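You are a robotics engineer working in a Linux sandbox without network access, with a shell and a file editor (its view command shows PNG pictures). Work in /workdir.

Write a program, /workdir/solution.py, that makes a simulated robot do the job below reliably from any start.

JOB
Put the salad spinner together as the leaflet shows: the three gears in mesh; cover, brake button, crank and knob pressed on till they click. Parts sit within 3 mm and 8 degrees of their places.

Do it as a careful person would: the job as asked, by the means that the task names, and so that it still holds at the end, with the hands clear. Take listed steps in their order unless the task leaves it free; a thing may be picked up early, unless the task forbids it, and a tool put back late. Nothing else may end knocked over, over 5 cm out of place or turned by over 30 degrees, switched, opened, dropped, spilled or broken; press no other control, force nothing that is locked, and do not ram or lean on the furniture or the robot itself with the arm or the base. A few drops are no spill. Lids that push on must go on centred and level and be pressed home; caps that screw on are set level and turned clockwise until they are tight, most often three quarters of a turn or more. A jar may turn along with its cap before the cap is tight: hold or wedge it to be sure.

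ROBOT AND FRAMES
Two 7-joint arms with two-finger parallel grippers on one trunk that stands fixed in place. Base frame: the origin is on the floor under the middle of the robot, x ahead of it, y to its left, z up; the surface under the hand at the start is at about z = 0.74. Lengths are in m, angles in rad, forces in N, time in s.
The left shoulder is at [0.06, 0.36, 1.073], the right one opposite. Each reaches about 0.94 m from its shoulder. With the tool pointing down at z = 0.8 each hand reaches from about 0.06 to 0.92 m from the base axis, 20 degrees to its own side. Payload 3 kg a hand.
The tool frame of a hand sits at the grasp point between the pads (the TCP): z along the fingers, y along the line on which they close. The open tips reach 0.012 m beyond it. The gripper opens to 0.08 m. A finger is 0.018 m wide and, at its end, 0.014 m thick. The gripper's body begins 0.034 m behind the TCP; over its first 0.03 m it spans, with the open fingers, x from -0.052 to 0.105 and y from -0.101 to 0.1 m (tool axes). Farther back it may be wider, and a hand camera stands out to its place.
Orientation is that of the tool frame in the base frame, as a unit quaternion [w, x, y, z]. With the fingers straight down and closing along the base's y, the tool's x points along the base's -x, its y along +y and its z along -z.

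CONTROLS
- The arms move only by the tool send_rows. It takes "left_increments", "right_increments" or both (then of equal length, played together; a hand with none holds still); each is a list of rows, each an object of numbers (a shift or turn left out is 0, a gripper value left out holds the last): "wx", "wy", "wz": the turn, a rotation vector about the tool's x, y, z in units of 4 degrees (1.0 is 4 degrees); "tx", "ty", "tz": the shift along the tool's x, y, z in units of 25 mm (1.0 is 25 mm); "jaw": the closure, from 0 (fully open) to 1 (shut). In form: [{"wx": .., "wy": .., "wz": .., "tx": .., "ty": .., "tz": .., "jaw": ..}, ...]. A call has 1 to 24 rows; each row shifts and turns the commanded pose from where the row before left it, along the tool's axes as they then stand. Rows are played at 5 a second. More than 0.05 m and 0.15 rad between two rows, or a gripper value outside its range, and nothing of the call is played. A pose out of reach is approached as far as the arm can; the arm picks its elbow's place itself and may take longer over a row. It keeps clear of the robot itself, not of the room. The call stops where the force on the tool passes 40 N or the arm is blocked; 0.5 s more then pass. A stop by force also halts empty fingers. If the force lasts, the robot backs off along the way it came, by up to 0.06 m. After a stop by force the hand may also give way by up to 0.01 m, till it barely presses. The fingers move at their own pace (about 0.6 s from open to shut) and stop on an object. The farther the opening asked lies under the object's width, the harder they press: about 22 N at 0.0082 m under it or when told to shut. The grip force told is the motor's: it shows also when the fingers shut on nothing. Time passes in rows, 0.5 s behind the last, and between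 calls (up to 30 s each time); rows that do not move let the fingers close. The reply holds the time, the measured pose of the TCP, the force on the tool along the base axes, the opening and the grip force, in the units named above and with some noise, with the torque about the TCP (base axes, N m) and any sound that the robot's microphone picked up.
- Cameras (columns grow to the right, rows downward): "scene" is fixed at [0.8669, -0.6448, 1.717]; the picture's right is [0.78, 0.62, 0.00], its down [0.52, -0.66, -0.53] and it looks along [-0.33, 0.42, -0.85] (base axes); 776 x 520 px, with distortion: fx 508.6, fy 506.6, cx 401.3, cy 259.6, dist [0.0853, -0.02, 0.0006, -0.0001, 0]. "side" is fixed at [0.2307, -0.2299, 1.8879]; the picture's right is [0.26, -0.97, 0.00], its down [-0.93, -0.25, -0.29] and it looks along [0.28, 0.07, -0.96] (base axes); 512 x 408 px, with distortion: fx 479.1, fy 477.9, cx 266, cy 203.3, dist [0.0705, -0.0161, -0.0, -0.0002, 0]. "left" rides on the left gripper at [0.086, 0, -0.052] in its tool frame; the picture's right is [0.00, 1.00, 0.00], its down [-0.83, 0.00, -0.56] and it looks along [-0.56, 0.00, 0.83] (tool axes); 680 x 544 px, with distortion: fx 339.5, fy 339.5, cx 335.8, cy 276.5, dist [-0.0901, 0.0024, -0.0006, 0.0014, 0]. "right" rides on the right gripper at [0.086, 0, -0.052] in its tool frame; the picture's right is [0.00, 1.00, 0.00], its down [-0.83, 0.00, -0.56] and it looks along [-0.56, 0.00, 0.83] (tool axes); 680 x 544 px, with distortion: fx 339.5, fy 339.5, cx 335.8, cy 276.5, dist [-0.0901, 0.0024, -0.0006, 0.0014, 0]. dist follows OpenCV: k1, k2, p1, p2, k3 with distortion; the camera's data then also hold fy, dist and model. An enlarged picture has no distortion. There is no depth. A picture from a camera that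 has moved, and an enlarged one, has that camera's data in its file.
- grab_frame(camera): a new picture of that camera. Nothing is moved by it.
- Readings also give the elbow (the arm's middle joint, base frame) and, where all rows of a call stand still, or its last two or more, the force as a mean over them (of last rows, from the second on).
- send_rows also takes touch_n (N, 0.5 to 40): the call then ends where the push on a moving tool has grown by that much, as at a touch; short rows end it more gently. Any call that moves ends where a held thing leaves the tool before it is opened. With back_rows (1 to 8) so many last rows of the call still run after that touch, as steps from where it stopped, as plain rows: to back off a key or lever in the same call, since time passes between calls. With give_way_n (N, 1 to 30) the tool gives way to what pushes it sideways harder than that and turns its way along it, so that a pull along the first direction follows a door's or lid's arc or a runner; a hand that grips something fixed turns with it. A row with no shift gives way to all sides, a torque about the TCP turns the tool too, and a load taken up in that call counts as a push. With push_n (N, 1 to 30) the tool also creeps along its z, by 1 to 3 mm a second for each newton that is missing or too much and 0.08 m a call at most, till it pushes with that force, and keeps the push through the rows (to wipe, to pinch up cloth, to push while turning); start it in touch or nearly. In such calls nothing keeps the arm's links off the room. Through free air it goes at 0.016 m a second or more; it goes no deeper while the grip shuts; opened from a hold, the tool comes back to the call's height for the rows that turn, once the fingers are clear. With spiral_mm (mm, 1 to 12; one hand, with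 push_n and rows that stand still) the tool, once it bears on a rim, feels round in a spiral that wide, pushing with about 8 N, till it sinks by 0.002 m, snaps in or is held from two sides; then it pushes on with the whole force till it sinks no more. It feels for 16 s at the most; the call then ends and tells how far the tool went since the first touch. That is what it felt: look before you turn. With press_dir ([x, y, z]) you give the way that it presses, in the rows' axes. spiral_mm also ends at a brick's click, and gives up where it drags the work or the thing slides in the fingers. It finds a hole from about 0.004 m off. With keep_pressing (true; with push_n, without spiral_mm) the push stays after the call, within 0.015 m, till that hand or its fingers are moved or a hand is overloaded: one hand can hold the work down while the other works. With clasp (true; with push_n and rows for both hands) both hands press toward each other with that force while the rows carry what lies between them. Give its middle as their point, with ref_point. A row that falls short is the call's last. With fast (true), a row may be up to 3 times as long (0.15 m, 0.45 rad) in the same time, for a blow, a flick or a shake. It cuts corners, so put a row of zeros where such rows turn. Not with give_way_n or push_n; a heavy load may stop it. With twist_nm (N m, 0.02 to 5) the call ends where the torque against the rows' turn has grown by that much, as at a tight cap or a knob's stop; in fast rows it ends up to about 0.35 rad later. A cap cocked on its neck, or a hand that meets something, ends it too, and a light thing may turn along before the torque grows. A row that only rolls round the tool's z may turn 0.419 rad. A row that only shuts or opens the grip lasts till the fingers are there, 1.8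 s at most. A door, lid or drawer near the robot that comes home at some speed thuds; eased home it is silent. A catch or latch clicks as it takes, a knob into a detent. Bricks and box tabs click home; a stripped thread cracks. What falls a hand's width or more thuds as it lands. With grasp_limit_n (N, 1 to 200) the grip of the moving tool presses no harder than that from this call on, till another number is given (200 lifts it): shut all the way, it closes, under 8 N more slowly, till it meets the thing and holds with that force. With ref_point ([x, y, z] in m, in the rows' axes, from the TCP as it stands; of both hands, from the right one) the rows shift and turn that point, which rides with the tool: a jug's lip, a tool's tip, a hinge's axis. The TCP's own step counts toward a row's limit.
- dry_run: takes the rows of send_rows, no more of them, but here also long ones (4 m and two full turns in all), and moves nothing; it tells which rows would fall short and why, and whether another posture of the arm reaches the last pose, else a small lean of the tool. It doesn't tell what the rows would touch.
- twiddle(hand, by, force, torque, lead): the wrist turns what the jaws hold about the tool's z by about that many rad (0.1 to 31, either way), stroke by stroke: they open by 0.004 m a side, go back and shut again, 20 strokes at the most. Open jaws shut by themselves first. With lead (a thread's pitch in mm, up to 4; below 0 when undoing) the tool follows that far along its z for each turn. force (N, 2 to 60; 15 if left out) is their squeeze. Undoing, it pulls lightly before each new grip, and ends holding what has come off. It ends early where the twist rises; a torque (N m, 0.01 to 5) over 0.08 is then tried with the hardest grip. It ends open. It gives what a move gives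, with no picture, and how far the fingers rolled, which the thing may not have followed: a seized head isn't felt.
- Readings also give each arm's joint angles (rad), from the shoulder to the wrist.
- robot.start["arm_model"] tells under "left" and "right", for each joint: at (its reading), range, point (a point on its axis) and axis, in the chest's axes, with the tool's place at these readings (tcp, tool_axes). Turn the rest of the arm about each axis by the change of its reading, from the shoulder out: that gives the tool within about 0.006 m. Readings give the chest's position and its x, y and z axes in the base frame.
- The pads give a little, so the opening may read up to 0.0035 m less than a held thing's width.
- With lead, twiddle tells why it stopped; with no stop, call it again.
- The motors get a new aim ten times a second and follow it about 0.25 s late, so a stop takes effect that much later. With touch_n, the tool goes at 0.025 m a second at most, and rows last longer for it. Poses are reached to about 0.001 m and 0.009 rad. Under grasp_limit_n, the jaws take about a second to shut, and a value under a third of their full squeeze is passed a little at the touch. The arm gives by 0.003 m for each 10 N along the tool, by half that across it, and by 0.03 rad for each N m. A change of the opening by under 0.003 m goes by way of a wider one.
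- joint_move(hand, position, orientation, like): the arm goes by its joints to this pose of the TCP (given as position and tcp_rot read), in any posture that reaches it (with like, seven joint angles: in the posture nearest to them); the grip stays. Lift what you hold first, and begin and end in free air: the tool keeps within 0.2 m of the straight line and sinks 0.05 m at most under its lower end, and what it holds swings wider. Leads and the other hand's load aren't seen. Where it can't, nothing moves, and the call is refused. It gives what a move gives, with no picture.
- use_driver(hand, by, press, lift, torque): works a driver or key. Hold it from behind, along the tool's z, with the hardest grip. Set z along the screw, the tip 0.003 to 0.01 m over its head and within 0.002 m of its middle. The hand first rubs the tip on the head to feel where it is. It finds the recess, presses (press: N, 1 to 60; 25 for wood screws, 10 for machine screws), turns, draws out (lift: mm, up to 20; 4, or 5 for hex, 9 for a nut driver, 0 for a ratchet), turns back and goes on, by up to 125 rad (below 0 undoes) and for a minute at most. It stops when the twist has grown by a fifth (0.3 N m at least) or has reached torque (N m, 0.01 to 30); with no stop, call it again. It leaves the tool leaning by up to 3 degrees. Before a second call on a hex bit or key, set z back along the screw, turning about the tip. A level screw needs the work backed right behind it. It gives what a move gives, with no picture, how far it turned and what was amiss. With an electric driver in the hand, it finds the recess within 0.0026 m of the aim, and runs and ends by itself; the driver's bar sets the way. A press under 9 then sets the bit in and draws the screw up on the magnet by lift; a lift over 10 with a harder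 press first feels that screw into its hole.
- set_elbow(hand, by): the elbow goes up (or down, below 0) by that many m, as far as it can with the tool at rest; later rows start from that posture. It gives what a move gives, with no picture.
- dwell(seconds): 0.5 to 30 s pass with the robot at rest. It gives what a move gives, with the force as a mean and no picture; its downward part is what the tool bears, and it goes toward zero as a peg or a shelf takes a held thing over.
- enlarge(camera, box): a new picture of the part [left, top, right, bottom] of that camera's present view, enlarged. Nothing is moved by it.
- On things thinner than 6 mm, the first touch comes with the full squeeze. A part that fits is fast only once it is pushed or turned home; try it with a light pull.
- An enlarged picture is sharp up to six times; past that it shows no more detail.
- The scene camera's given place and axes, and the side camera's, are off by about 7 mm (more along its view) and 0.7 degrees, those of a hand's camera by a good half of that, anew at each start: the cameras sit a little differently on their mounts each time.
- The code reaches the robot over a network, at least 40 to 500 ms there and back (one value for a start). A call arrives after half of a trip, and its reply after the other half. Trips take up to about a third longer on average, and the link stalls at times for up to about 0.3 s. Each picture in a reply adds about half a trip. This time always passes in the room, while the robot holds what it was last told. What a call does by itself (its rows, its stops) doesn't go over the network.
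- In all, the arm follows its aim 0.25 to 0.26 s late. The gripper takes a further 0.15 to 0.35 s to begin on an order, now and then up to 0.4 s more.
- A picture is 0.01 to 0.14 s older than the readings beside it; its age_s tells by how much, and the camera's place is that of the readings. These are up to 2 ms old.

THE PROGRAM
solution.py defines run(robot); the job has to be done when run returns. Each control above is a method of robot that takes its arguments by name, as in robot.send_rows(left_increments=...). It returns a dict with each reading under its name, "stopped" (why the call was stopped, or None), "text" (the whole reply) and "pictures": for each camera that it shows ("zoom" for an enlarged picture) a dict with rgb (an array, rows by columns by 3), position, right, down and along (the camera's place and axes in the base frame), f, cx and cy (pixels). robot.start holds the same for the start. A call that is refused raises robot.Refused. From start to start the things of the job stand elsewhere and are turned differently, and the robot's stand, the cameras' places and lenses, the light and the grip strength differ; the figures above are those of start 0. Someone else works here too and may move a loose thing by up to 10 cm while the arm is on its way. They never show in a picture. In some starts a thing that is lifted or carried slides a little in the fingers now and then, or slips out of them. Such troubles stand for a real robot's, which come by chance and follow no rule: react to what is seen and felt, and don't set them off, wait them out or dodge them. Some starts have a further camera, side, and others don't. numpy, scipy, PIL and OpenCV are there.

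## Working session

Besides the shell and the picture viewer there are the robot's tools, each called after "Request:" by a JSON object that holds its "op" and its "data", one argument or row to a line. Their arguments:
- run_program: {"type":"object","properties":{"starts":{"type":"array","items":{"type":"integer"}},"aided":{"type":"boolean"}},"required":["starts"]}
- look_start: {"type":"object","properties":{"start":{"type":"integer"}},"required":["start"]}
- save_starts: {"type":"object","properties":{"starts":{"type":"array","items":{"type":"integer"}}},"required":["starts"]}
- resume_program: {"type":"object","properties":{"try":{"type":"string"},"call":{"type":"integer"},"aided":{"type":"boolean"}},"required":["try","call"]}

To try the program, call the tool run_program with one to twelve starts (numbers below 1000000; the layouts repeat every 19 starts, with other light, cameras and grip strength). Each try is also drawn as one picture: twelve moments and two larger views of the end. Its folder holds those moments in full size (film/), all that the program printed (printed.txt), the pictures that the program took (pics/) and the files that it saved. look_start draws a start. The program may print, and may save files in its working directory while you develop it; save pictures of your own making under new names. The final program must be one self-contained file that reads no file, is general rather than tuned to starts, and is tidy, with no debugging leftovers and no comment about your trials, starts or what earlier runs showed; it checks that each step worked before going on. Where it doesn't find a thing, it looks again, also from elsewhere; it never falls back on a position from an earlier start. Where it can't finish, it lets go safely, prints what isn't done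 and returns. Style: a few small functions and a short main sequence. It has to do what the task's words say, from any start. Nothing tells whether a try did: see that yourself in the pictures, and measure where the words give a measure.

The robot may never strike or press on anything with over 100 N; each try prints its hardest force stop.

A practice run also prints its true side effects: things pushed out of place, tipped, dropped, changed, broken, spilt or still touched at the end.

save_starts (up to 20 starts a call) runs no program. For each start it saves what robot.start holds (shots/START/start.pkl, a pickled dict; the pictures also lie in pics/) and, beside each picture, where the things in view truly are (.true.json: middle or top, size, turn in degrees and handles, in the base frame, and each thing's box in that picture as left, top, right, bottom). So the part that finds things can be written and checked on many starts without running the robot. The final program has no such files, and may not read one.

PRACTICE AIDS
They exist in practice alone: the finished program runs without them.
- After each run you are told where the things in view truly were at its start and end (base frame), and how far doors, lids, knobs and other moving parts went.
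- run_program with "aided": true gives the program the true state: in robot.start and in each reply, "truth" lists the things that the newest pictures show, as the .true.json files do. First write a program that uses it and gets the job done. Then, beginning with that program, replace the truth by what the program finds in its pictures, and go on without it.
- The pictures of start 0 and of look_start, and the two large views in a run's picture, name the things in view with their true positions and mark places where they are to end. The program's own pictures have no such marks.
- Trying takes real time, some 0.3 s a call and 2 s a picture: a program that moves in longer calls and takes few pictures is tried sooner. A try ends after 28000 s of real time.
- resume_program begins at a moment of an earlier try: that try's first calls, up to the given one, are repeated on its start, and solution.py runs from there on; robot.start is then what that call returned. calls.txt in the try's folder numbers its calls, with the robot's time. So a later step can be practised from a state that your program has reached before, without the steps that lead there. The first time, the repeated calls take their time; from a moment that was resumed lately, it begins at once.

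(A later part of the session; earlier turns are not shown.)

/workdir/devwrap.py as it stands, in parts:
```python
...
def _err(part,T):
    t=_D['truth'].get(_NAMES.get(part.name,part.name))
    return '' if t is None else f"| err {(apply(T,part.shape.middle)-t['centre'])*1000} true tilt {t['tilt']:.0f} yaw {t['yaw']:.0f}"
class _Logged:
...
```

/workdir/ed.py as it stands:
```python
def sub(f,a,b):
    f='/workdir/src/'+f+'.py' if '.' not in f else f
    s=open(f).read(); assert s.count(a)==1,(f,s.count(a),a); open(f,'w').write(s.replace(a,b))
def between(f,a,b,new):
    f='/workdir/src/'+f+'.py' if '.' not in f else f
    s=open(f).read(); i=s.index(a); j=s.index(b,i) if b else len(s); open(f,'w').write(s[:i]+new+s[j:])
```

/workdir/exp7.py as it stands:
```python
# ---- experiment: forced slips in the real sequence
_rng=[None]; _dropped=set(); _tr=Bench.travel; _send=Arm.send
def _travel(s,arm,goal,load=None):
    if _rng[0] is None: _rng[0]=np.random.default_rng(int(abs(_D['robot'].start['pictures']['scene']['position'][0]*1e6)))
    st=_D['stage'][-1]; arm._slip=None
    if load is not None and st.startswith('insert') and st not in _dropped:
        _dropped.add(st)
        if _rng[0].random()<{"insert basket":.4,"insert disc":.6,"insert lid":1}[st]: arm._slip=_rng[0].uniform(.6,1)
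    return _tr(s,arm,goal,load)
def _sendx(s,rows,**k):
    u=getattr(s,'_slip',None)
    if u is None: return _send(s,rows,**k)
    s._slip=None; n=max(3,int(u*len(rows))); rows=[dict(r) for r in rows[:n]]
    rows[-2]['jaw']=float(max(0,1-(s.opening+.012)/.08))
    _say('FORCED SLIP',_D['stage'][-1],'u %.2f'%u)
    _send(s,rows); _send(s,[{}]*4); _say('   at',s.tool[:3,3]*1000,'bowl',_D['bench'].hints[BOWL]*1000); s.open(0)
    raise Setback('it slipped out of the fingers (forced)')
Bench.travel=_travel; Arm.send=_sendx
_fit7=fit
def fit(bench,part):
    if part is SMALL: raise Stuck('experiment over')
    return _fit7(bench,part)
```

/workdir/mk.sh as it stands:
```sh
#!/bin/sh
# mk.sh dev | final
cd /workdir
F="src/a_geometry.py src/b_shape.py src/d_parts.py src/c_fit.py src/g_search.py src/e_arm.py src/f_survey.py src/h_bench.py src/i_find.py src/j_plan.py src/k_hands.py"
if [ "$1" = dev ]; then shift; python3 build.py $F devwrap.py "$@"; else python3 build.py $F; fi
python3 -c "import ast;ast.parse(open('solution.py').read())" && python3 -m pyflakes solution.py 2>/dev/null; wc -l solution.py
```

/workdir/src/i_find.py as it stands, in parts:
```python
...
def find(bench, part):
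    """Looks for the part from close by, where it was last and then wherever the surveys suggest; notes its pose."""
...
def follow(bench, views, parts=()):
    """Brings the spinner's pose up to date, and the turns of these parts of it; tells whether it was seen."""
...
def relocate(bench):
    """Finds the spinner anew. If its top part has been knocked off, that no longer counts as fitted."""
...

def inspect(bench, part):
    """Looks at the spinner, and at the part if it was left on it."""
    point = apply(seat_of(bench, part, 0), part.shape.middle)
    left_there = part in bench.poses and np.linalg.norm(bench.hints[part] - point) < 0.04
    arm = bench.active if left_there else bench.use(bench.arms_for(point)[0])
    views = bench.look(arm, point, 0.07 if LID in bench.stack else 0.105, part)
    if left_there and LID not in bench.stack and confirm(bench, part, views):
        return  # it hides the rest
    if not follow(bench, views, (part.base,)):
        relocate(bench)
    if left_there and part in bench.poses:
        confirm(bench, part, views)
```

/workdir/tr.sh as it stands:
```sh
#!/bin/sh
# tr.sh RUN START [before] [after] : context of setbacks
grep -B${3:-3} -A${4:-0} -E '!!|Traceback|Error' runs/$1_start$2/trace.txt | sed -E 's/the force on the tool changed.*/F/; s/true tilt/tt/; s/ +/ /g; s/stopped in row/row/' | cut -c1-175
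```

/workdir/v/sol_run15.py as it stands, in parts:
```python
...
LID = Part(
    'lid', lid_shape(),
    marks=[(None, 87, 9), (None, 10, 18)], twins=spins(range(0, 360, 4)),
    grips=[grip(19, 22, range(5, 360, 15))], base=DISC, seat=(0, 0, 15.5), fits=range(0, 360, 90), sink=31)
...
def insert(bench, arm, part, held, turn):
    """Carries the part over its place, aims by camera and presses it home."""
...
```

```bash
cd /workdir; grep -n "===== lid" -A70 runs/016_start65/trace.txt | sed -E 's/the force on the tool changed.*/F/; s/true tilt/tt/; s/ +/ /g; s/stopped in row/row/' | grep -v dry | cut -c1-165 | head -50
```

```text
52: 477 #241 ===== lid
53- 485 #243 choose right 157 tool tilt 0 lean 0 head -10 -> [678.1 -46.3 821. ] yaw -61.3 tilt 0.0 head 19 turn 270 [ 0. 0. 22.5] 0s
54- 495 #248 fit lid 1 moved [ 0. 0.9 -0. ] yaw -0.0 tilt 0.1 q 0.66 | err [-0.1 1. -0.3] tt 0 yaw -90
55- 507 #256 picked lid opening 21.3 off [-0.6 -0. 0.7]
56- 507 #256 FORCED SLIP insert lid u 0.96
57- 512 #258 at [679.1 -58.4 899.1] bowl [679.9 -45.4 785.6]
58- 518 #261 !! transfer lid it slipped out of the fingers (forced)
59- 526 #268 fit disc 2 moved [-0.2 -1.9 2.9] yaw -0.5 tilt 2.2 q 0.18 | err [-2. 4.1 1.2] tt 8 yaw -150
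60- 533 #274 search disc r [679.6 -51.9 826.2] yaw 74.2 tilt 173.0 q 0.33 17s | err [ -0.9 3.8 -26.5] tt 8 yaw -150
61- 580 #288 survey done
62- 589 #294 search disc r [ 623.2 -133.1 755.2] yaw 51.3 tilt 62.8 q 0.11 14s | err [-38.6 -71.1 -64.4] tt 8 yaw -150
63- 611 #300 search disc r [679.8 -51.9 825.8] yaw 15.2 tilt 172.5 q 0.33 15s | err [ -0.8 4. -26.9] tt 8 yaw -150
64- 633 #306 search disc r [664.5 -53.9 841.8] yaw 71.3 tilt 174.1 q 0.33 15s | err [-16.3 1.3 -10.9] tt 8 yaw -150
65- 654 #312 search disc r [ 755.1 -149.5 862.5] yaw 31.9 tilt 89.4 q 0.15 14s | err [ 52.3 -97.1 32.8] tt 8 yaw -150
66- 677 #318 search disc r [651.4 -0.3 869.9] yaw -10.3 tilt 145.7 q 0.18 14s | err [-22.4 64. 21. ] tt 8 yaw -150
67- 722 #332 survey done
68- 732 #338 search disc r [678.5 -49.8 809.1] yaw 8.8 tilt 7.1 q 0.28 16s | err [-0.7 0.5 1.8] tt 8 yaw -150
69- 759 #344 search disc r [762.9 -18. 722.5] yaw -1.8 tilt 91.7 q 0.12 14s | err [ 63. 23.7 -108.1] tt 8 yaw -150
70- 780 #350 search disc r [633.2 -40.3 879.2] yaw 3.0 tilt 147.3 q 0.16 18s | err [-41.5 1.6 30. ] tt 8 yaw -150
71- 813 #357 search disc l [696.8 -42.6 808.8] yaw 30.6 tilt 151.9 q 0.18 17s | err [ 17. 21.2 -41.3] tt 8 yaw -150
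72- 843 #364 search disc r [ 568.7 -107.5 886.5] yaw 60.8 tilt 99.3 q 0.22 17s | err [-94. -68.9 52.8] tt 8 yaw -150
73- 875 #370 search lid r [ 186.2 -214.8 758.1] yaw 159.7 tilt 47.6 q 0.28 44s | err [-524.2 -87.8 -70.4] tt 19 yaw -68
74- 912 #376 search lid r [ 281.3 -419.6 850.5] yaw 74.0 tilt 112.3 q 0.13 43s | err [-430.7 -286.5 5.6] tt 19 yaw -68
75- 951 #382 search lid r [148.4 264.2 628.8] yaw 144.2 tilt 73.8 q 0.17 42s | err [-565.5 391.2 -205.9] tt 19 yaw -68
76- 992 #388 search lid r [ 365.5 -601.2 836.4] yaw -122.7 tilt 76.5 q 0.16 41s | err [-334.3 -459.2 1.1] tt 19 yaw -68
77- 1038 #396 search lid r [ 187.8 -408.8 791.4] yaw 5.4 tilt 107.3 q 0.13 43s | err [-496.7 -284.3 -52.2] tt 19 yaw -68
78- 1084 #404 search lid l [333.8 445.3 779.8] yaw 165.5 tilt 34.3 q 0.12 42s | err [-365.8 563.6 -46.4] tt 19 yaw -68
79- 1146 #419 survey done
80- 1160 #425 search lid r [ 368.4 -314. 834.9] yaw 58.8 tilt 103.5 q 0.13 45s | err [-345.3 -190.3 -7.8] tt 19 yaw -68
81- 1199 #431 search lid r [ 359.7 -612.3 883.4] yaw -170.1 tilt 84.8 q 0.21 39s | err [-324.8 -480.1 45.8] tt 19 yaw -68
82- 1238 #437 search lid r [ 697. -121.4 823.6] yaw -68.3 tilt 19.5 q 0.69 2s | err [-0.8 0.6 -0.8] tt 19 yaw -68
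83- 1238 #438 choose right 197 tool tilt 20 lean 0 head -3 -> [ 660. -262. 752.] yaw -60.0 tilt 0.0 head 5 turn None [ 0. 0. 22.5] 1s
84- 1247 #441 fit lid 1 moved [ 0.3 -0.1 0.7] yaw 0.0 tilt 19.5 q 0.70 | err [-0.5 0.5 -0.1] tt 19 yaw -68
85- 1258 #449 picked lid opening 21.4 off [-0.3 -0. -0.2]
86- 1270 #454 stopped in set_down lid : row 16 (right hand): F
87- 1282 #463 fit basket 2 moved [ 0.1 -0.2 0.2] yaw -0.8 tilt 0.1 q 0.73 | err [-0.4 0.1 0.3] tt 0 yaw 91
88- 1290 #469 search lid r [ 660.7 -260.5 752. ] yaw -55.9 tilt 0.1 q 0.73 2s | err [-0.2 0.5 -0.5] tt 0 yaw -56
89- 1290 #469 ===== disc
90- 1290 #469 !! transfer disc there is no way to take hold of it
91- 1305 #475 fit basket 2 moved [ 0.1 0.9 -0. ] yaw -0.2 tilt 0.5 q 0.28 | err [-0.3 0.9 0.3] tt 0 yaw 91
92- 1312 #481 search basket r [718.9 -36.3 839.2] yaw -19.3 tilt 150.4 q 0.24 20s | err [23.2 7.7 27.7] tt 0 yaw 91
93- 1362 #495 survey done
94- 1375 #501 search basket r [710.7 -49.7 846.5] yaw -13.0 tilt 149.9 q 0.26 20s | err [14.9 -5.7 35.2] tt 0 yaw 91
95- 1405 #507 search basket r [ 556.3 -765.4 784.9] yaw 35.6 tilt 75.5 q 0.28 17s | err [ -89.9 -719.5 11.4] tt 0 yaw 91
96- 1432 #513 search basket r [552.8 138.9 778.2] yaw 15.4 tilt 95.6 q 0.25 20s | err [-92.5 184.3 -7.1] tt 0 yaw 91
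97- 1467 #521 search basket l [496. 380.7 845.8] yaw 0.7 tilt 63.1 q 0.10 20s | err [-152.9 429.4 79.2] tt 0 yaw 91
98- 1500 #528 search basket r [ 511.8 -388.2 810.3] yaw -11.5 tilt 60.7 q 0.11 20s | err [-137.8 -339.9 44.9] tt 0 yaw 91
99- 1552 #542 survey done
100- 1565 #548 search basket r [679. -45.2 748.2] yaw 29.2 tilt 0.8 q 0.22 21s | err [-0.5 0.9 0.1] tt 0 yaw 91
101- 1597 #554 search basket r [ 198.6 -219.9 781.9] yaw 45.2 tilt 134.6 q 0.27 20s | err [-456.2 -173.9 -23.9] tt 0 yaw 91
```

```bash
cd /workdir; cat src/c_fit.py src/g_search.py
```

```text
# ---------------------------------------------------------------- pictures and edge fitting

SURE, FAIR, SEEN = 0.46, 0.42, 0.33  # shares of a model's edges that a good, a fair and a passable fit find
HUES = {'red': (-5, 25, 0.3), 'blue': (122, 25, 0.2), 'green': (-127, 15, 0.3), 'yellow': (-78, 14, 0.42),
        'wood': (-50, 24, 0.11)}  # angle, tolerance and least strength of the chroma


class View:
    """A hand camera's picture. Its pose follows the arm's calibration of the camera's mount."""

    def __init__(self, picture, arm):
        self.rgb = np.ascontiguousarray(picture['rgb'])
        self.f, self.centre = picture['f'], np.array([picture['cx'], picture['cy']])
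        self.size = np.array(self.rgb.shape[1::-1])
        self.image = np.log(cv2.GaussianBlur(self.rgb.astype(np.float32), (0, 0), 1.0) + 20)
        self.edges = edge_field(self.image, 0.0035)
        self.arm, self.tool = arm, arm.tool.copy()
        axes = np.column_stack([picture[k] for k in ('right', 'down', 'along')])
        self.tool[:3, :3] = Rotation.from_matrix(axes @ MOUNT[:3, :3].T).as_matrix()
        self.covers = [(Shape(fingers(arm.opening - MM, 0.8), step=50), self.tool)]
        self.fields = {}

    @property
    def T(self):
        return self.tool @ self.arm.mount

    def project(self, points):
        local = apply(inv(self.T), points)
        return self.centre + self.f * local[..., :2] / np.maximum(local[..., 2:], 1e-3)

    def ray(self, pixels):
        flat = (np.asarray(pixels, float) - self.centre) / self.f
        return np.concatenate([flat, np.ones_like(flat[..., :1])], -1) @ self.T[:3, :3].T

    def on_plane(self, pixels, height):
        rays = self.ray(pixels)
        return self.T[:3, 3] + rays * (height - self.T[2, 3]) / np.minimum(rays[..., 2:], -1e-3)

    def inside(self, pixels, margin=3):
        return ((pixels > margin) & (pixels < self.size - 1 - margin)).all(-1)

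    def scale(self, point):
        """Pixels to a metre at this point."""
        return self.f / apply(inv(self.T), point)[..., 2]

    def visible(self, points):
        shown = self.inside(self.project(points))
        for shape, T in self.covers:
            shown[shown] = ~shape.hides(apply(inv(T), points[shown]), apply(inv(T), self.T[:3, 3]))
        return shown

    def tinted(self, image, hue):
        """Where an image from this camera has the hue, measured against the table's colour."""
        u, v = np.moveaxis(chroma(image) - self.arm.grey, -1, 0)
        angle, within, strength = HUES[hue]
        return (u * u + v * v > strength ** 2) & (np.abs(wrap(np.arctan2(v, u) - angle * DEG)) < within * DEG)

    def field(self, cell, hue):
        """The picture in cells of so many pixels: its edge field, and whether it has the hue (1) or not (-1)."""
        if (cell, hue) not in self.fields:
            small, edges = (cv2.resize(x, None, fx=1 / cell, fy=1 / cell, interpolation=cv2.INTER_AREA)
                            for x in (self.image, self.edges))
            edges = cv2.GaussianBlur(edges, (0, 0), 0.8) * max(1, cell / 2)
            edges /= np.maximum(1, np.linalg.norm(edges, axis=2, keepdims=True))
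            colour = 2.0 * self.tinted(small, hue) - 1 if hue else np.zeros(small.shape[:2])
            self.fields[cell, hue] = np.dstack([edges, colour]).astype(np.float32)
        return self.fields[cell, hue]


def chroma(image):
    return image[..., ::2] - image[..., 1:2]


def doubled(vectors):
    """Plane vectors with their angles doubled, so that opposite ones agree."""
    x, y = vectors[..., 0], vectors[..., 1]
    return np.stack([x * x - y * y, 2 * x * y], -1)


def edge_field(image, faint):
    """For each pixel on a sharp edge, the direction across it as a unit vector of twice the angle."""
    image = cv2.GaussianBlur(image, (0, 0), 1.0)
    field = doubled(np.stack([cv2.Sobel(image, cv2.CV_32F, *d, scale=1 / 8) for d in ((1, 0), (0, 1))], -1)).sum(2)
    strength = np.linalg.norm(field, axis=2) ** 0.5
    sharp = np.maximum(strength - cv2.GaussianBlur(strength, (0, 0), 4), 0) ** 2
    return field * (sharp / (sharp + faint ** 2) / (strength ** 2 + 1e-9))[..., None]


def sample(image, pixels):
    pixels = pixels.astype(np.float32)
    return cv2.remap(image, pixels[..., 0], pixels[..., 1], cv2.INTER_LINEAR, borderMode=cv2.BORDER_REPLICATE)


def model_edges(shape, T, view):
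    """The shape's visible edge points: their places, pixels and normals in the picture."""
    index = shape.seen(apply(inv(T), view.T[:3, 3]))
    points = apply(T, shape.points[index])
    pixels = view.project(points)
    along = view.project(points + shape.tangents[index] @ T[:3, :3].T * 1e-4) - pixels
    keep = view.visible(points) & (np.linalg.norm(along, axis=1) > 0.25e-4 * view.scale(points))
    return points[keep], pixels[keep], unit(along[keep])[:, ::-1] * (1, -1)


def nearest_edges(view, pixels, normals, spread):
    """For each pixel, how far along its normal the likeliest picture edge lies, and how clear it is."""
    steps = np.arange(-int(2.5 * spread) - 3, int(2.5 * spread) + 4)
    line = pixels[:, None] + steps[:, None] * normals[:, None]
    beside = normals[:, None, ::-1] * (1.5, -1.5)
    profile = sum(sample(view.image, line + k * beside) for k in (-1, 0, 1)) / 3
    slope = np.linalg.norm(profile[:, 2:] - profile[:, :-2], axis=2) / 2
    before, here, after = slope[:, :-2], slope[:, 1:-1], slope[:, 2:]
    along = np.maximum((sample(view.edges, line[:, 2:-2]) * doubled(normals)[:, None]).sum(2), 0)
    clear = np.where((here >= before) & (here > after), along ** 3, 0)
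    best = np.argmax(clear * here ** 0.25 * np.exp(-0.5 * (steps[2:-2] / spread) ** 2), 1)
    pick = np.arange(len(pixels)), best
    bend = np.minimum(before[pick] - 2 * here[pick] + after[pick], -1e-6)
    return steps[2:-2][best] + np.clip((before[pick] - after[pick]) / (2 * bend), -0.5, 0.5), clear[pick]


def best_shift(shape, T, view, pixels, normals, reach, grain):
    """The shift in pixels that lays the shape's edges and colour best on the picture, and its score."""
    scale = view.scale(apply(T, shape.middle))
    cell = max(1, round(grain * scale))
    cells = ((pixels + 0.5) // cell).astype(int)
    low, size, steps = cells.min(0), np.ptp(cells, axis=0) + 1, int(reach * scale / cell) + 1
    edges, filled = np.zeros((size[1], size[0], 2), np.float32), np.zeros(size[::-1], np.float32)
    np.add.at(edges, tuple((cells - low).T[::-1]), doubled(normals) / len(cells))
    for solid in shape.solids if shape.hue else ():
        outline = cv2.convexHull(np.int32(view.project(apply(T, solid.reshape(-1, 3))) // cell - low))
        cv2.fillConvexPoly(filled, outline, 0.3 * (cell / scale / shape.radius) ** 2)
    window = cv2.warpAffine(view.field(cell, shape.hue), np.c_[np.eye(2), steps - low], (size + 2 * steps).tolist())
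    _, score, _, at = cv2.minMaxLoc(cv2.matchTemplate(window, np.dstack([edges, filled]), cv2.TM_CCORR))
    return (np.array(at) - steps) * cell, score


def pixel_motion(view, points, normals):
    """How a shift of each point moves its pixel along the normal."""
    local = apply(inv(view.T), points)
    flat = local[:, :2] / local[:, 2:]
    return np.c_[normals, -(normals * flat).sum(1)] * (view.f / local[:, 2:]) @ view.T[:3, :3].T


def edge_fit(shape, T, view, reach, spread):
    """Normal equations for a step of the shape's pose and of the camera's mount, and the share of edges found."""
    points, pixels, normals = model_edges(shape, T, view)
    if len(points) < 8:
        return np.zeros((12, 12)), np.zeros(12), 0.0
    scale = view.scale(points.mean(0))
    width = max(1.2, spread * scale)
    shift = best_shift(shape, T, view, pixels, normals, reach, spread / 1.5)[0] if reach else np.zeros(2)
    offset, clear = nearest_edges(view, pixels + shift, normals, width)
    moved = pixel_motion(view, points, normals)
    local = moved @ view.T[:3, :3]
    J = np.c_[moved, np.cross(points - T[:3, 3], moved), -local, -np.cross(apply(inv(view.T), points), local)]
    weight = clear / (1 + (offset / (0.6 * width)) ** 2) ** 2 * 40 / len(points) / (0.5 + 0.05 * MM * scale) ** 2
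    found = np.mean(clear ** 0.5 * (np.abs(offset) < 1 + 0.15 * MM * scale))
    return J.T @ (J * weight[:, None]), J.T @ (weight * (offset + normals @ shift)), found


def refine(shape, T, views, reach=0.0, doubt=(30, 30, 30, 20, 20, 20), calibrate=False):
    """Fits the pose T to the pictures' edges; returns it with the share of the edges found.

    reach: how far to look for the shape as a whole. doubt: how far T may be off, in mm and degrees.
    """
    start, arm = T, views[0].arm
    stiff = 1 / (np.array([*doubt, 3, 3, 6, 0.5, 0.5, 0.5]) * np.tile(np.repeat([MM, DEG], 3), 2)) ** 2
    free = slice(12 if calibrate else 6)
    wide = 0.8 * MM + shape.radius / 35
    rounds = [(reach, wide), (reach / 2, wide), *((0, s) for s in np.geomspace(wide, 0.3 * MM, 6)), (0, 0.3 * MM)]
    for far, spread in rounds:
        H, b, found = (sum(x) for x in zip(*(edge_fit(shape, T, view, far, spread) for view in views)))
        mount = inv(MOUNT) @ arm.mount
        off = np.r_[T[:3, 3] - start[:3, 3], turn_of(T @ inv(start)), mount[:3, 3], turn_of(mount)]
        step = np.linalg.solve((H + np.diag(stiff))[free, free], (b - stiff * off)[free])
        T = pose(T[:3, 3] + step[:3], step[3:6]) @ pose(turn=turn_of(T))
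        if calibrate:
            arm.mount = arm.mount @ pose(step[6:9], step[9:])
    return T, found / len(views)


def slide(shape, T, views, reach, grain):
    """Shifts T to where the shape's edges, blurred by grain, lie best on the pictures; returns a score and the pose."""
    middle = apply(T, shape.middle)
    motions, shifts, score = [], [], 0
    for view in views:
        _, pixels, normals = model_edges(shape, T, view)
        if len(pixels) < 8:
            return 0, T
        scale = view.scale(middle)
        shift, match = best_shift(shape, T, view, pixels, normals, reach, grain)
        motions.append(pixel_motion(view, np.array([middle, middle]), np.eye(2)) / scale)
        shifts.append(shift / scale)
        score += match / len(views)
    J, shifts = np.concatenate(motions), np.concatenate(shifts)
    step = np.linalg.solve(J.T @ J + 1e-3 * np.eye(3), J.T @ shifts)
    return score / (1 + (np.linalg.norm(J @ step - shifts) / (6 * grain)) ** 2), pose(step) @ T


def polish(shape, T, views, reach=0.0, **options):
    """Refines the pose again and again while that finds more edges."""
    T, found = refine(shape, T, views, reach, **options)
    for _ in range(4):
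        again, more = refine(shape, T, views, **options)
        if more < found + 0.02:
            break
        T, found = again, more
    return T, found


def attitudes(tilt, turns):
    """Rotations with this tilt to all sides and these turns about the part's own axis."""
    sides = np.linspace(0, 2 * np.pi, max(1, round(24 * np.sin(tilt) ** 0.7)), endpoint=False)
    return [spin(side) @ pose(turn=(tilt, 0, 0)) @ spin(turn * DEG - side) for side in sides for turn in turns]


def best_twin(part, T, views, **options):
    """The best fit among the poses in which the part looks nearly as it does at T."""
    grain = 0.35 * MM + part.shape.radius / 100
    twins = sorted((slide(part.shape, T @ twin, views, 0, grain) for twin in part.twins), key=first, reverse=True)
    return max((polish(part.shape, T, views, **options) for _, T in twins[:2]), key=second)


def search(part, views, spot):
    """Finds a part's pose near a spot with no guess of its attitude; returns it with the share of edges found."""
    shape = part.shape
    grain = 0.7 * MM + shape.radius / 50
    fits = []
    for tilt in (t * DEG for t in (0, 10, 20, 33, 48, 90, 180, 62, 76, 105, 120, 135, 150, 165) if t <= part.most_tilt):
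        propped = shape.radius * np.sin(tilt) - shape.middle[2]  # so much higher lies its middle if it leans
        guesses = [pose(spot + lift * UP) @ R @ pose(-shape.middle)
                   for R in attitudes(tilt, part.turns) for lift in ((0, propped) if propped > 0.015 else (0,))]
        slid = [slide(shape, T, views, max(0.025, 0.6 * shape.radius), grain) for T in guesses]
        for _, T in sorted(slid, key=first, reverse=True)[:2]:
            fits.append(best_twin(part, polish(shape, T, views)[0], views))
        if max(found for _, found in fits) > SURE:
            break
    return max(fits, key=second)
```

```bash
cd /workdir; for s in 67 75; do echo == $s; ./tr.sh 016 $s 3 0 | head -40; done
```

```text
== 67
 276 #155 picked disc opening 12.4 off [ 0.4 -0. 0.3]
 276 #155 FORCED SLIP insert disc u 0.66
 280 #157 at [629.5 127.1 883.1] bowl [641.7 2.2 784.5]
 285 #160 !! transfer disc it slipped out of the fingers (forced)
--
 474 #270 press False
 477 #272 choose right 1 tool tilt 0 lean 0 head 172 -> [592. 210.2 752.1] yaw 150.0 tilt 0.5 head 142 turn None [ 0.1 -0. 28.4] 0s
 487 #275 stopped in set_down disc : row 18 (right hand): F
 491 #277 !! transfer disc it would not go on
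--
 592 #335 picked lid opening 21.6 off [0. 0. 1.4]
 592 #335 FORCED SLIP insert lid u 0.98
 598 #337 at [643.9 -14.4 901.5] bowl [643.8 -2.9 784.1]
 602 #340 !! transfer lid it slipped out of the fingers (forced)
--
 748 #387 search lid r [ 269.5 -404.3 780.2] yaw 62.3 tilt 90.8 q 0.16 42s | err [-411. -260.5 -27. ] tt 31 yaw -59
 788 #393 search lid r [ 330.9 -268.6 745.1] yaw 6.5 tilt 77.7 q 0.12 47s | err [-319.3 -127.8 -58.6] tt 31 yaw -59
 825 #399 search lid r [ 665.1 -143. 807.2] yaw 95.6 tilt 148.8 q 0.49 42s | err [ -1.1 8.9 -13.1] tt 31 yaw -59
 825 #399 !! transfer lid there is no way to take hold of it
--
 879 #414 choose right 167 tool tilt 31 lean 0 head 138 -> [ 608. -214. 752.] yaw -90.0 tilt 0.0 head 110 turn None [ 0. 0. 24.] 1s
 895 #418 fit lid 1 moved [-0.3 -0.7 -0.3] yaw -0.2 tilt 31.4 q 0.64 | err [-0.4 -0.1 -0.1] tt 31 yaw -59
 904 #424 stopped in pick lid : row 7 (right hand): F
 906 #425 !! transfer lid a finger met something
== 75
 295 #133 picked basket opening 21.1 off [ 0.4 0. -0.1]
 295 #133 FORCED SLIP insert basket u 0.63
 301 #135 at [568. 130.1 883.8] bowl [535.2 -90.3 784.1]
 307 #138 !! transfer basket it slipped out of the fingers (forced)
--
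 462 #203 ===== disc
 462 #204 choose left 285 tool tilt 0 lean 0 head -87 -> [535.7 -90.4 805.6] yaw 27.1 tilt 0.0 head -61 turn 0 [ 0. 0. 28.5] 0s
 473 #208 fit disc 1 moved [ 0.3 -6.4 0. ] yaw -0.2 tilt 0.2 q 0.76 | err [ 0.1 -0.2 -0.6] tt 0 yaw -91
 476 #209 !! transfer disc it is no longer where it was seen
--
 523 #229 fit disc 1 moved [-0.2 0. -0.2] yaw -1.2 tilt 0.1 q 0.81 | err [-0. 0. -0.5] tt 0 yaw -91
 537 #237 picked disc opening 12.6 off [-0.5 0. 0.5]
 540 #238 stopped in insert disc : row 13 (left hand): the held thing left the tool; the commanded pose is now the measured one
 545 #240 !! transfer disc it slipped out of the fingers
--
 734 #328 picked lid opening 21.5 off [0.1 0. 0.2]
 734 #328 FORCED SLIP insert lid u 0.90
 740 #330 at [ 541.8 -118.2 899.4] bowl [535.2 -90.6 783.7]
 745 #333 !! transfer lid it slipped out of the fingers (forced)
--
 1162 #457 fit basket 2 moved [-0.5 -0. -0. ] yaw 2.0 tilt 0.1 q 0.74 | err [ 0.3 0.5 -0.5] tt 0 yaw 140
 1182 #465 search lid l [547.9 126.2 751.6] yaw -120.5 tilt 0.2 q 0.73 2s | err [-0.1 0.1 -0.9] tt 0 yaw -120
 1182 #465 ===== disc
 1182 #465 !! transfer disc there is no way to take hold of it
--
 1461 #549 search disc r [ 517.3 -124.9 848.8] yaw -3.7 tilt 97.1 q 0.24 15s | err [-31.1 -76.5 23. ] tt 52 yaw -30
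 1485 #555 search disc r [535.4 -86.2 809.9] yaw 47.3 tilt 54.5 q 0.30 17s | err [0.6 0.3 0.2] tt 52 yaw -30
 1511 #561 search disc r [527.7 -91.2 821. ] yaw -69.7 tilt 173.9 q 0.44 15s | err [ -7. -22.5 -24.7] tt 52 yaw -30
 1511 #561 !! transfer disc there is no way to take hold of it
```

```bash
cd /workdir; cat src/f_survey.py; cat src/a_geometry.py | head -60
```

```text
# ---------------------------------------------------------------- the survey of the table

CORNER, EXTENT, CELL = np.array([0.1, -0.85]), np.array([1.1, 1.7]), 2 * MM


def plan_view(view, height):
    """The picture redrawn as a map of the level plane at this height; rows run along x."""
    cells = np.float32([(100, 150), (750, 150), (750, 400), (100, 400)])
    pixels = view.project(np.c_[CORNER + CELL * cells[:, ::-1], np.full(4, height)]).astype(np.float32)
    size = tuple(int(n) for n in EXTENT[::-1] / CELL)
    return cv2.warpPerspective(view.image, cv2.getPerspectiveTransform(pixels, cells), size, borderValue=(np.nan,) * 3)


def table_chroma(view):
    u, v = chroma(plan_view(view, TABLE)[100:400:4, 175:675:4]).T
    return np.array([np.nanpercentile(u, 35), np.nanpercentile(v, 70)], np.float32)


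def likeness(view, level, hue, radius, height):
    """A map of how much each place looks like a patch of this hue or, without a hue, like a ring."""
    plan = plan_view(view, level + height * MM)
    r = radius * MM / CELL
    y, x = np.mgrid[-int(r) - 12:int(r) + 13, -int(r) - 12:int(r) + 13]
    away = np.hypot(x, y) + 1e-6
    if hue:
        inner, outer = away <= r, np.abs(away - r - 9) < 3
        return cv2.filter2D(view.tinted(plan, hue).astype(np.float32), -1, inner / inner.sum() - outer / outer.sum())
    field = np.nan_to_num(edge_field(plan, 0.006))
    ring = np.exp(-0.5 * ((away - r) / 1.3) ** 2)
    kernels = np.array([x * x - y * y, 2 * x * y]) * ring / ring.sum() / away ** 2
    return sum(cv2.filter2D(field[..., k], -1, kernels[k]) for k in (0, 1))


def peaks(scores, least, apart):
    """The cells of a map's highest peaks, highest first, so many metres apart."""
    while scores.max() > least:
        i, j = np.unravel_index(scores.argmax(), scores.shape)
        yield i, j
        cv2.circle(scores, (int(j), int(i)), int(apart / CELL), 0, -1)


def clear_sight(view, height, clutter):
    """A map of how well the picture shows each place at this height: not at all, behind the clutter, or clearly."""
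    shown = np.isfinite(plan_view(view, height)[..., 0])
    hidden = np.zeros(shown.shape, np.uint8)
    cells = (view.on_plane(view.project(clutter), height)[:, :2] - CORNER) / CELL
    hidden[tuple(np.clip(cells, 0, np.array(shown.shape) - 1).astype(int).T)] = 1
    return shown * np.where(cv2.dilate(hidden, np.ones((7, 7))), 0.05, 1)


def likely_spots(part, views, levels):
    """Where the part's middle may be, likeliest first. levels: each a height, a weight and the clutter above it."""
    maps = []
    for level, weight, clutter in levels:
        sights = [clear_sight(view, level + part.marks[0][2] * MM, clutter) for view in views]
        looks = [sum(likeness(view, level, *mark) for mark in part.marks) for view in views]
        maps.append(weight * np.sum(np.multiply(sights, looks), axis=0) / (sum(sights) + 0.5))
    best, which = np.max(maps, axis=0), np.argmax(maps, axis=0)
    return [np.array([*CORNER + CELL * np.array(at), levels[which[at]][0] + part.shape.middle[2]])
            for at in itertools.islice(peaks(best, 0.06, part.shape.radius + 0.01), 6)]


def board_outlines(views):
    """The corners of the wooden boards on the table."""
    plans = [plan_view(view, TABLE + BOARD) for view in views]
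    votes = sum(view.tinted(plan, 'wood') - 0.5 * np.isfinite(plan[..., 0]) for view, plan in zip(views, plans))
    turns, half = spins(range(-20, 21)), np.array([0.131, 0.168])
    around = CELL * np.moveaxis(np.mgrid[-120:121, -120:121], 0, -1)
    scores = []
    for turn in turns:
        beyond = (np.abs(around @ turn[:2, :2]) - half).max(-1)
        band = np.select([beyond < -0.02, beyond < 0, beyond < 0.004, beyond < 0.024], [0, 1, -1, -3], 0)
        scores.append(cv2.filter2D(np.float32(votes > 0), -1, band / (band > 0).sum()))
    best, which = np.max(scores, axis=0), np.argmax(scores, axis=0)
    return [CORNER + CELL * np.array(at) + (SQUARE * half) @ turns[which[at]][:2, :2].T
            for at in peaks(best, 0.36, 0.25)]


def printed_points(views):
    """Points of any printed or patterned surface that two of the pictures share."""
    sift = cv2.SIFT_create(contrastThreshold=0.02)
    found = [(view, *sift.detectAndCompute(view.rgb, None)) for view in views]
    points = []
    for (a, keys_a, codes_a), (b, keys_b, codes_b) in itertools.combinations(found, 2):
        for best, rival in cv2.BFMatcher().knnMatch(codes_a, codes_b, k=2):
            if best.distance < 0.8 * rival.distance:
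                rays = np.array([a.ray(keys_a[best.queryIdx].pt), -b.ray(keys_b[best.trainIdx].pt)])
                depths, miss, *_ = np.linalg.lstsq(rays.T, b.T[:3, 3] - a.T[:3, 3], rcond=0.05)
                if miss.size and miss[0] < 0.015 ** 2:
                    points.append(a.T[:3, 3] + depths[0] * rays[0])
    return np.reshape(points, (-1, 3))


def leaflet_pose(views):
    """The pose of the leaflet, from the slanted plane that most printed points lie in; None if there is none."""
    points = printed_points(views)
    points = points[np.abs(points[:, 2] - TABLE - 0.15) < 0.125] - (0, 0, TABLE)
    best = np.zeros((0, 3)), 0
    for yaw in np.arange(-45, 45) * DEG:
        feet = apply(spin(-yaw), points) - np.outer(points[:, 2], (np.tan(30 * DEG), 0, 1))
        near = np.abs(feet[:, :1] - feet[:, 0]) < 6 * MM
        if near.sum(1).max(initial=0) > len(best[0]):
            best = feet[near[near.sum(1).argmax()]], yaw
    feet, yaw = best
    if len(feet) < 15:
        return None
    low, high = np.percentile(feet[:, 1], (3, 97))
    guesses = [spin(yaw) @ pose((np.median(feet[:, 0]), y, TABLE)) for y in np.linspace(high - 0.21, low + 0.21, 20)]
    return max(guesses, key=lambda T: sum(slide(LEAFLET, T, [view], 8 * MM, 4 * MM)[0] for view in views))


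"""Assembles the salad spinner in the leaflet's order.

Every part is described by a small solid model. The hand cameras find a part by fitting the model's
edges to enlarged pictures: on the table, again in the fingers, and once more in its place.
Poses are 4 x 4 matrices in the base frame; a part's origin is the middle of its foot, z up.
"""
import contextlib
import functools
import itertools
from dataclasses import dataclass
from operator import itemgetter

import cv2
import numpy as np
from scipy.spatial.transform import Rotation

MM = 0.001
DEG = np.pi / 180
UP = np.array([0.0, 0.0, 1.0])
TABLE, BOARD = 0.74, 0.012  # height of the table, thickness of the boards on it
first, second = itemgetter(0), itemgetter(1)


class Setback(Exception):
    """A step did not go as planned; it can be tried again."""


class Stuck(Exception):
    """The job cannot go on."""


# ---------------------------------------------------------------- poses

def pose(shift=(0, 0, 0), turn=(0, 0, 0)):
    """The pose with this shift and this rotation vector."""
    T = np.eye(4)
    T[:3, :3] = cv2.Rodrigues(np.array(turn, float))[0]
    T[:3, 3] = shift
    return T


def spin(angle):
    return pose(turn=(0, 0, angle))


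def pitch(angle):
    return pose(turn=(0, angle, 0))


def rise(height):
    return pose((0, 0, height))


def inv(T):
    out = np.eye(4)
    out[:3, :3] = T[:3, :3].T
    out[:3, 3] = -T[:3, :3].T @ T[:3, 3]
    return out
```

```bash
cd /workdir; cat > /tmp/e.py <<'EOF'
import sys; sys.path.insert(0,'/workdir')
from ed import *
sub('i_find','''def inspect(bench, part):''','''def lies_over(bench, part, point):
    """Looks for a large part that has been lost; tells whether it has come to lie over this point of the spinner."""
    if part in bench.poses or LID in bench.stack:
        return False
    bench.hints.setdefault(part, point)
    return np.linalg.norm((find(bench, part)[:3, 3] - point)[:2]) < 0.12


def inspect(bench, part):''')
sub('i_find','''    if not follow(bench, views, (part.base,)):
        relocate(bench)
''','''    if not follow(bench, views, (part.base,)):
        if lies_over(bench, part, point):
            return
        relocate(bench)
''')
EOF
python3 /tmp/e.py; sed -n '/^def lies_over/,$p' src/i_find.py; ./mk.sh dev exp7.py
```

```text
def lies_over(bench, part, point):
    """Looks for a large part that has been lost; tells whether it has come to lie over this point of the spinner."""
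    if part in bench.poses or LID in bench.stack:
        return False
    bench.hints.setdefault(part, point)
    return np.linalg.norm((find(bench, part)[:3, 3] - point)[:2]) < 0.12


def inspect(bench, part):
    """Looks at the spinner, and at the part if it was left on it."""
    point = apply(seat_of(bench, part, 0), part.shape.middle)
    left_there = part in bench.poses and np.linalg.norm(bench.hints[part] - point) < 0.04
    arm = bench.active if left_there else bench.use(bench.arms_for(point)[0])
    views = bench.look(arm, point, 0.07 if LID in bench.stack else 0.105, part)
    if left_there and LID not in bench.stack and confirm(bench, part, views):
        return  # it hides the rest
    if not follow(bench, views, (part.base,)):
        if lies_over(bench, part, point):
            return
        relocate(bench)
    if left_there and part in bench.poses:
        confirm(bench, part, views)
1619 solution.py
```

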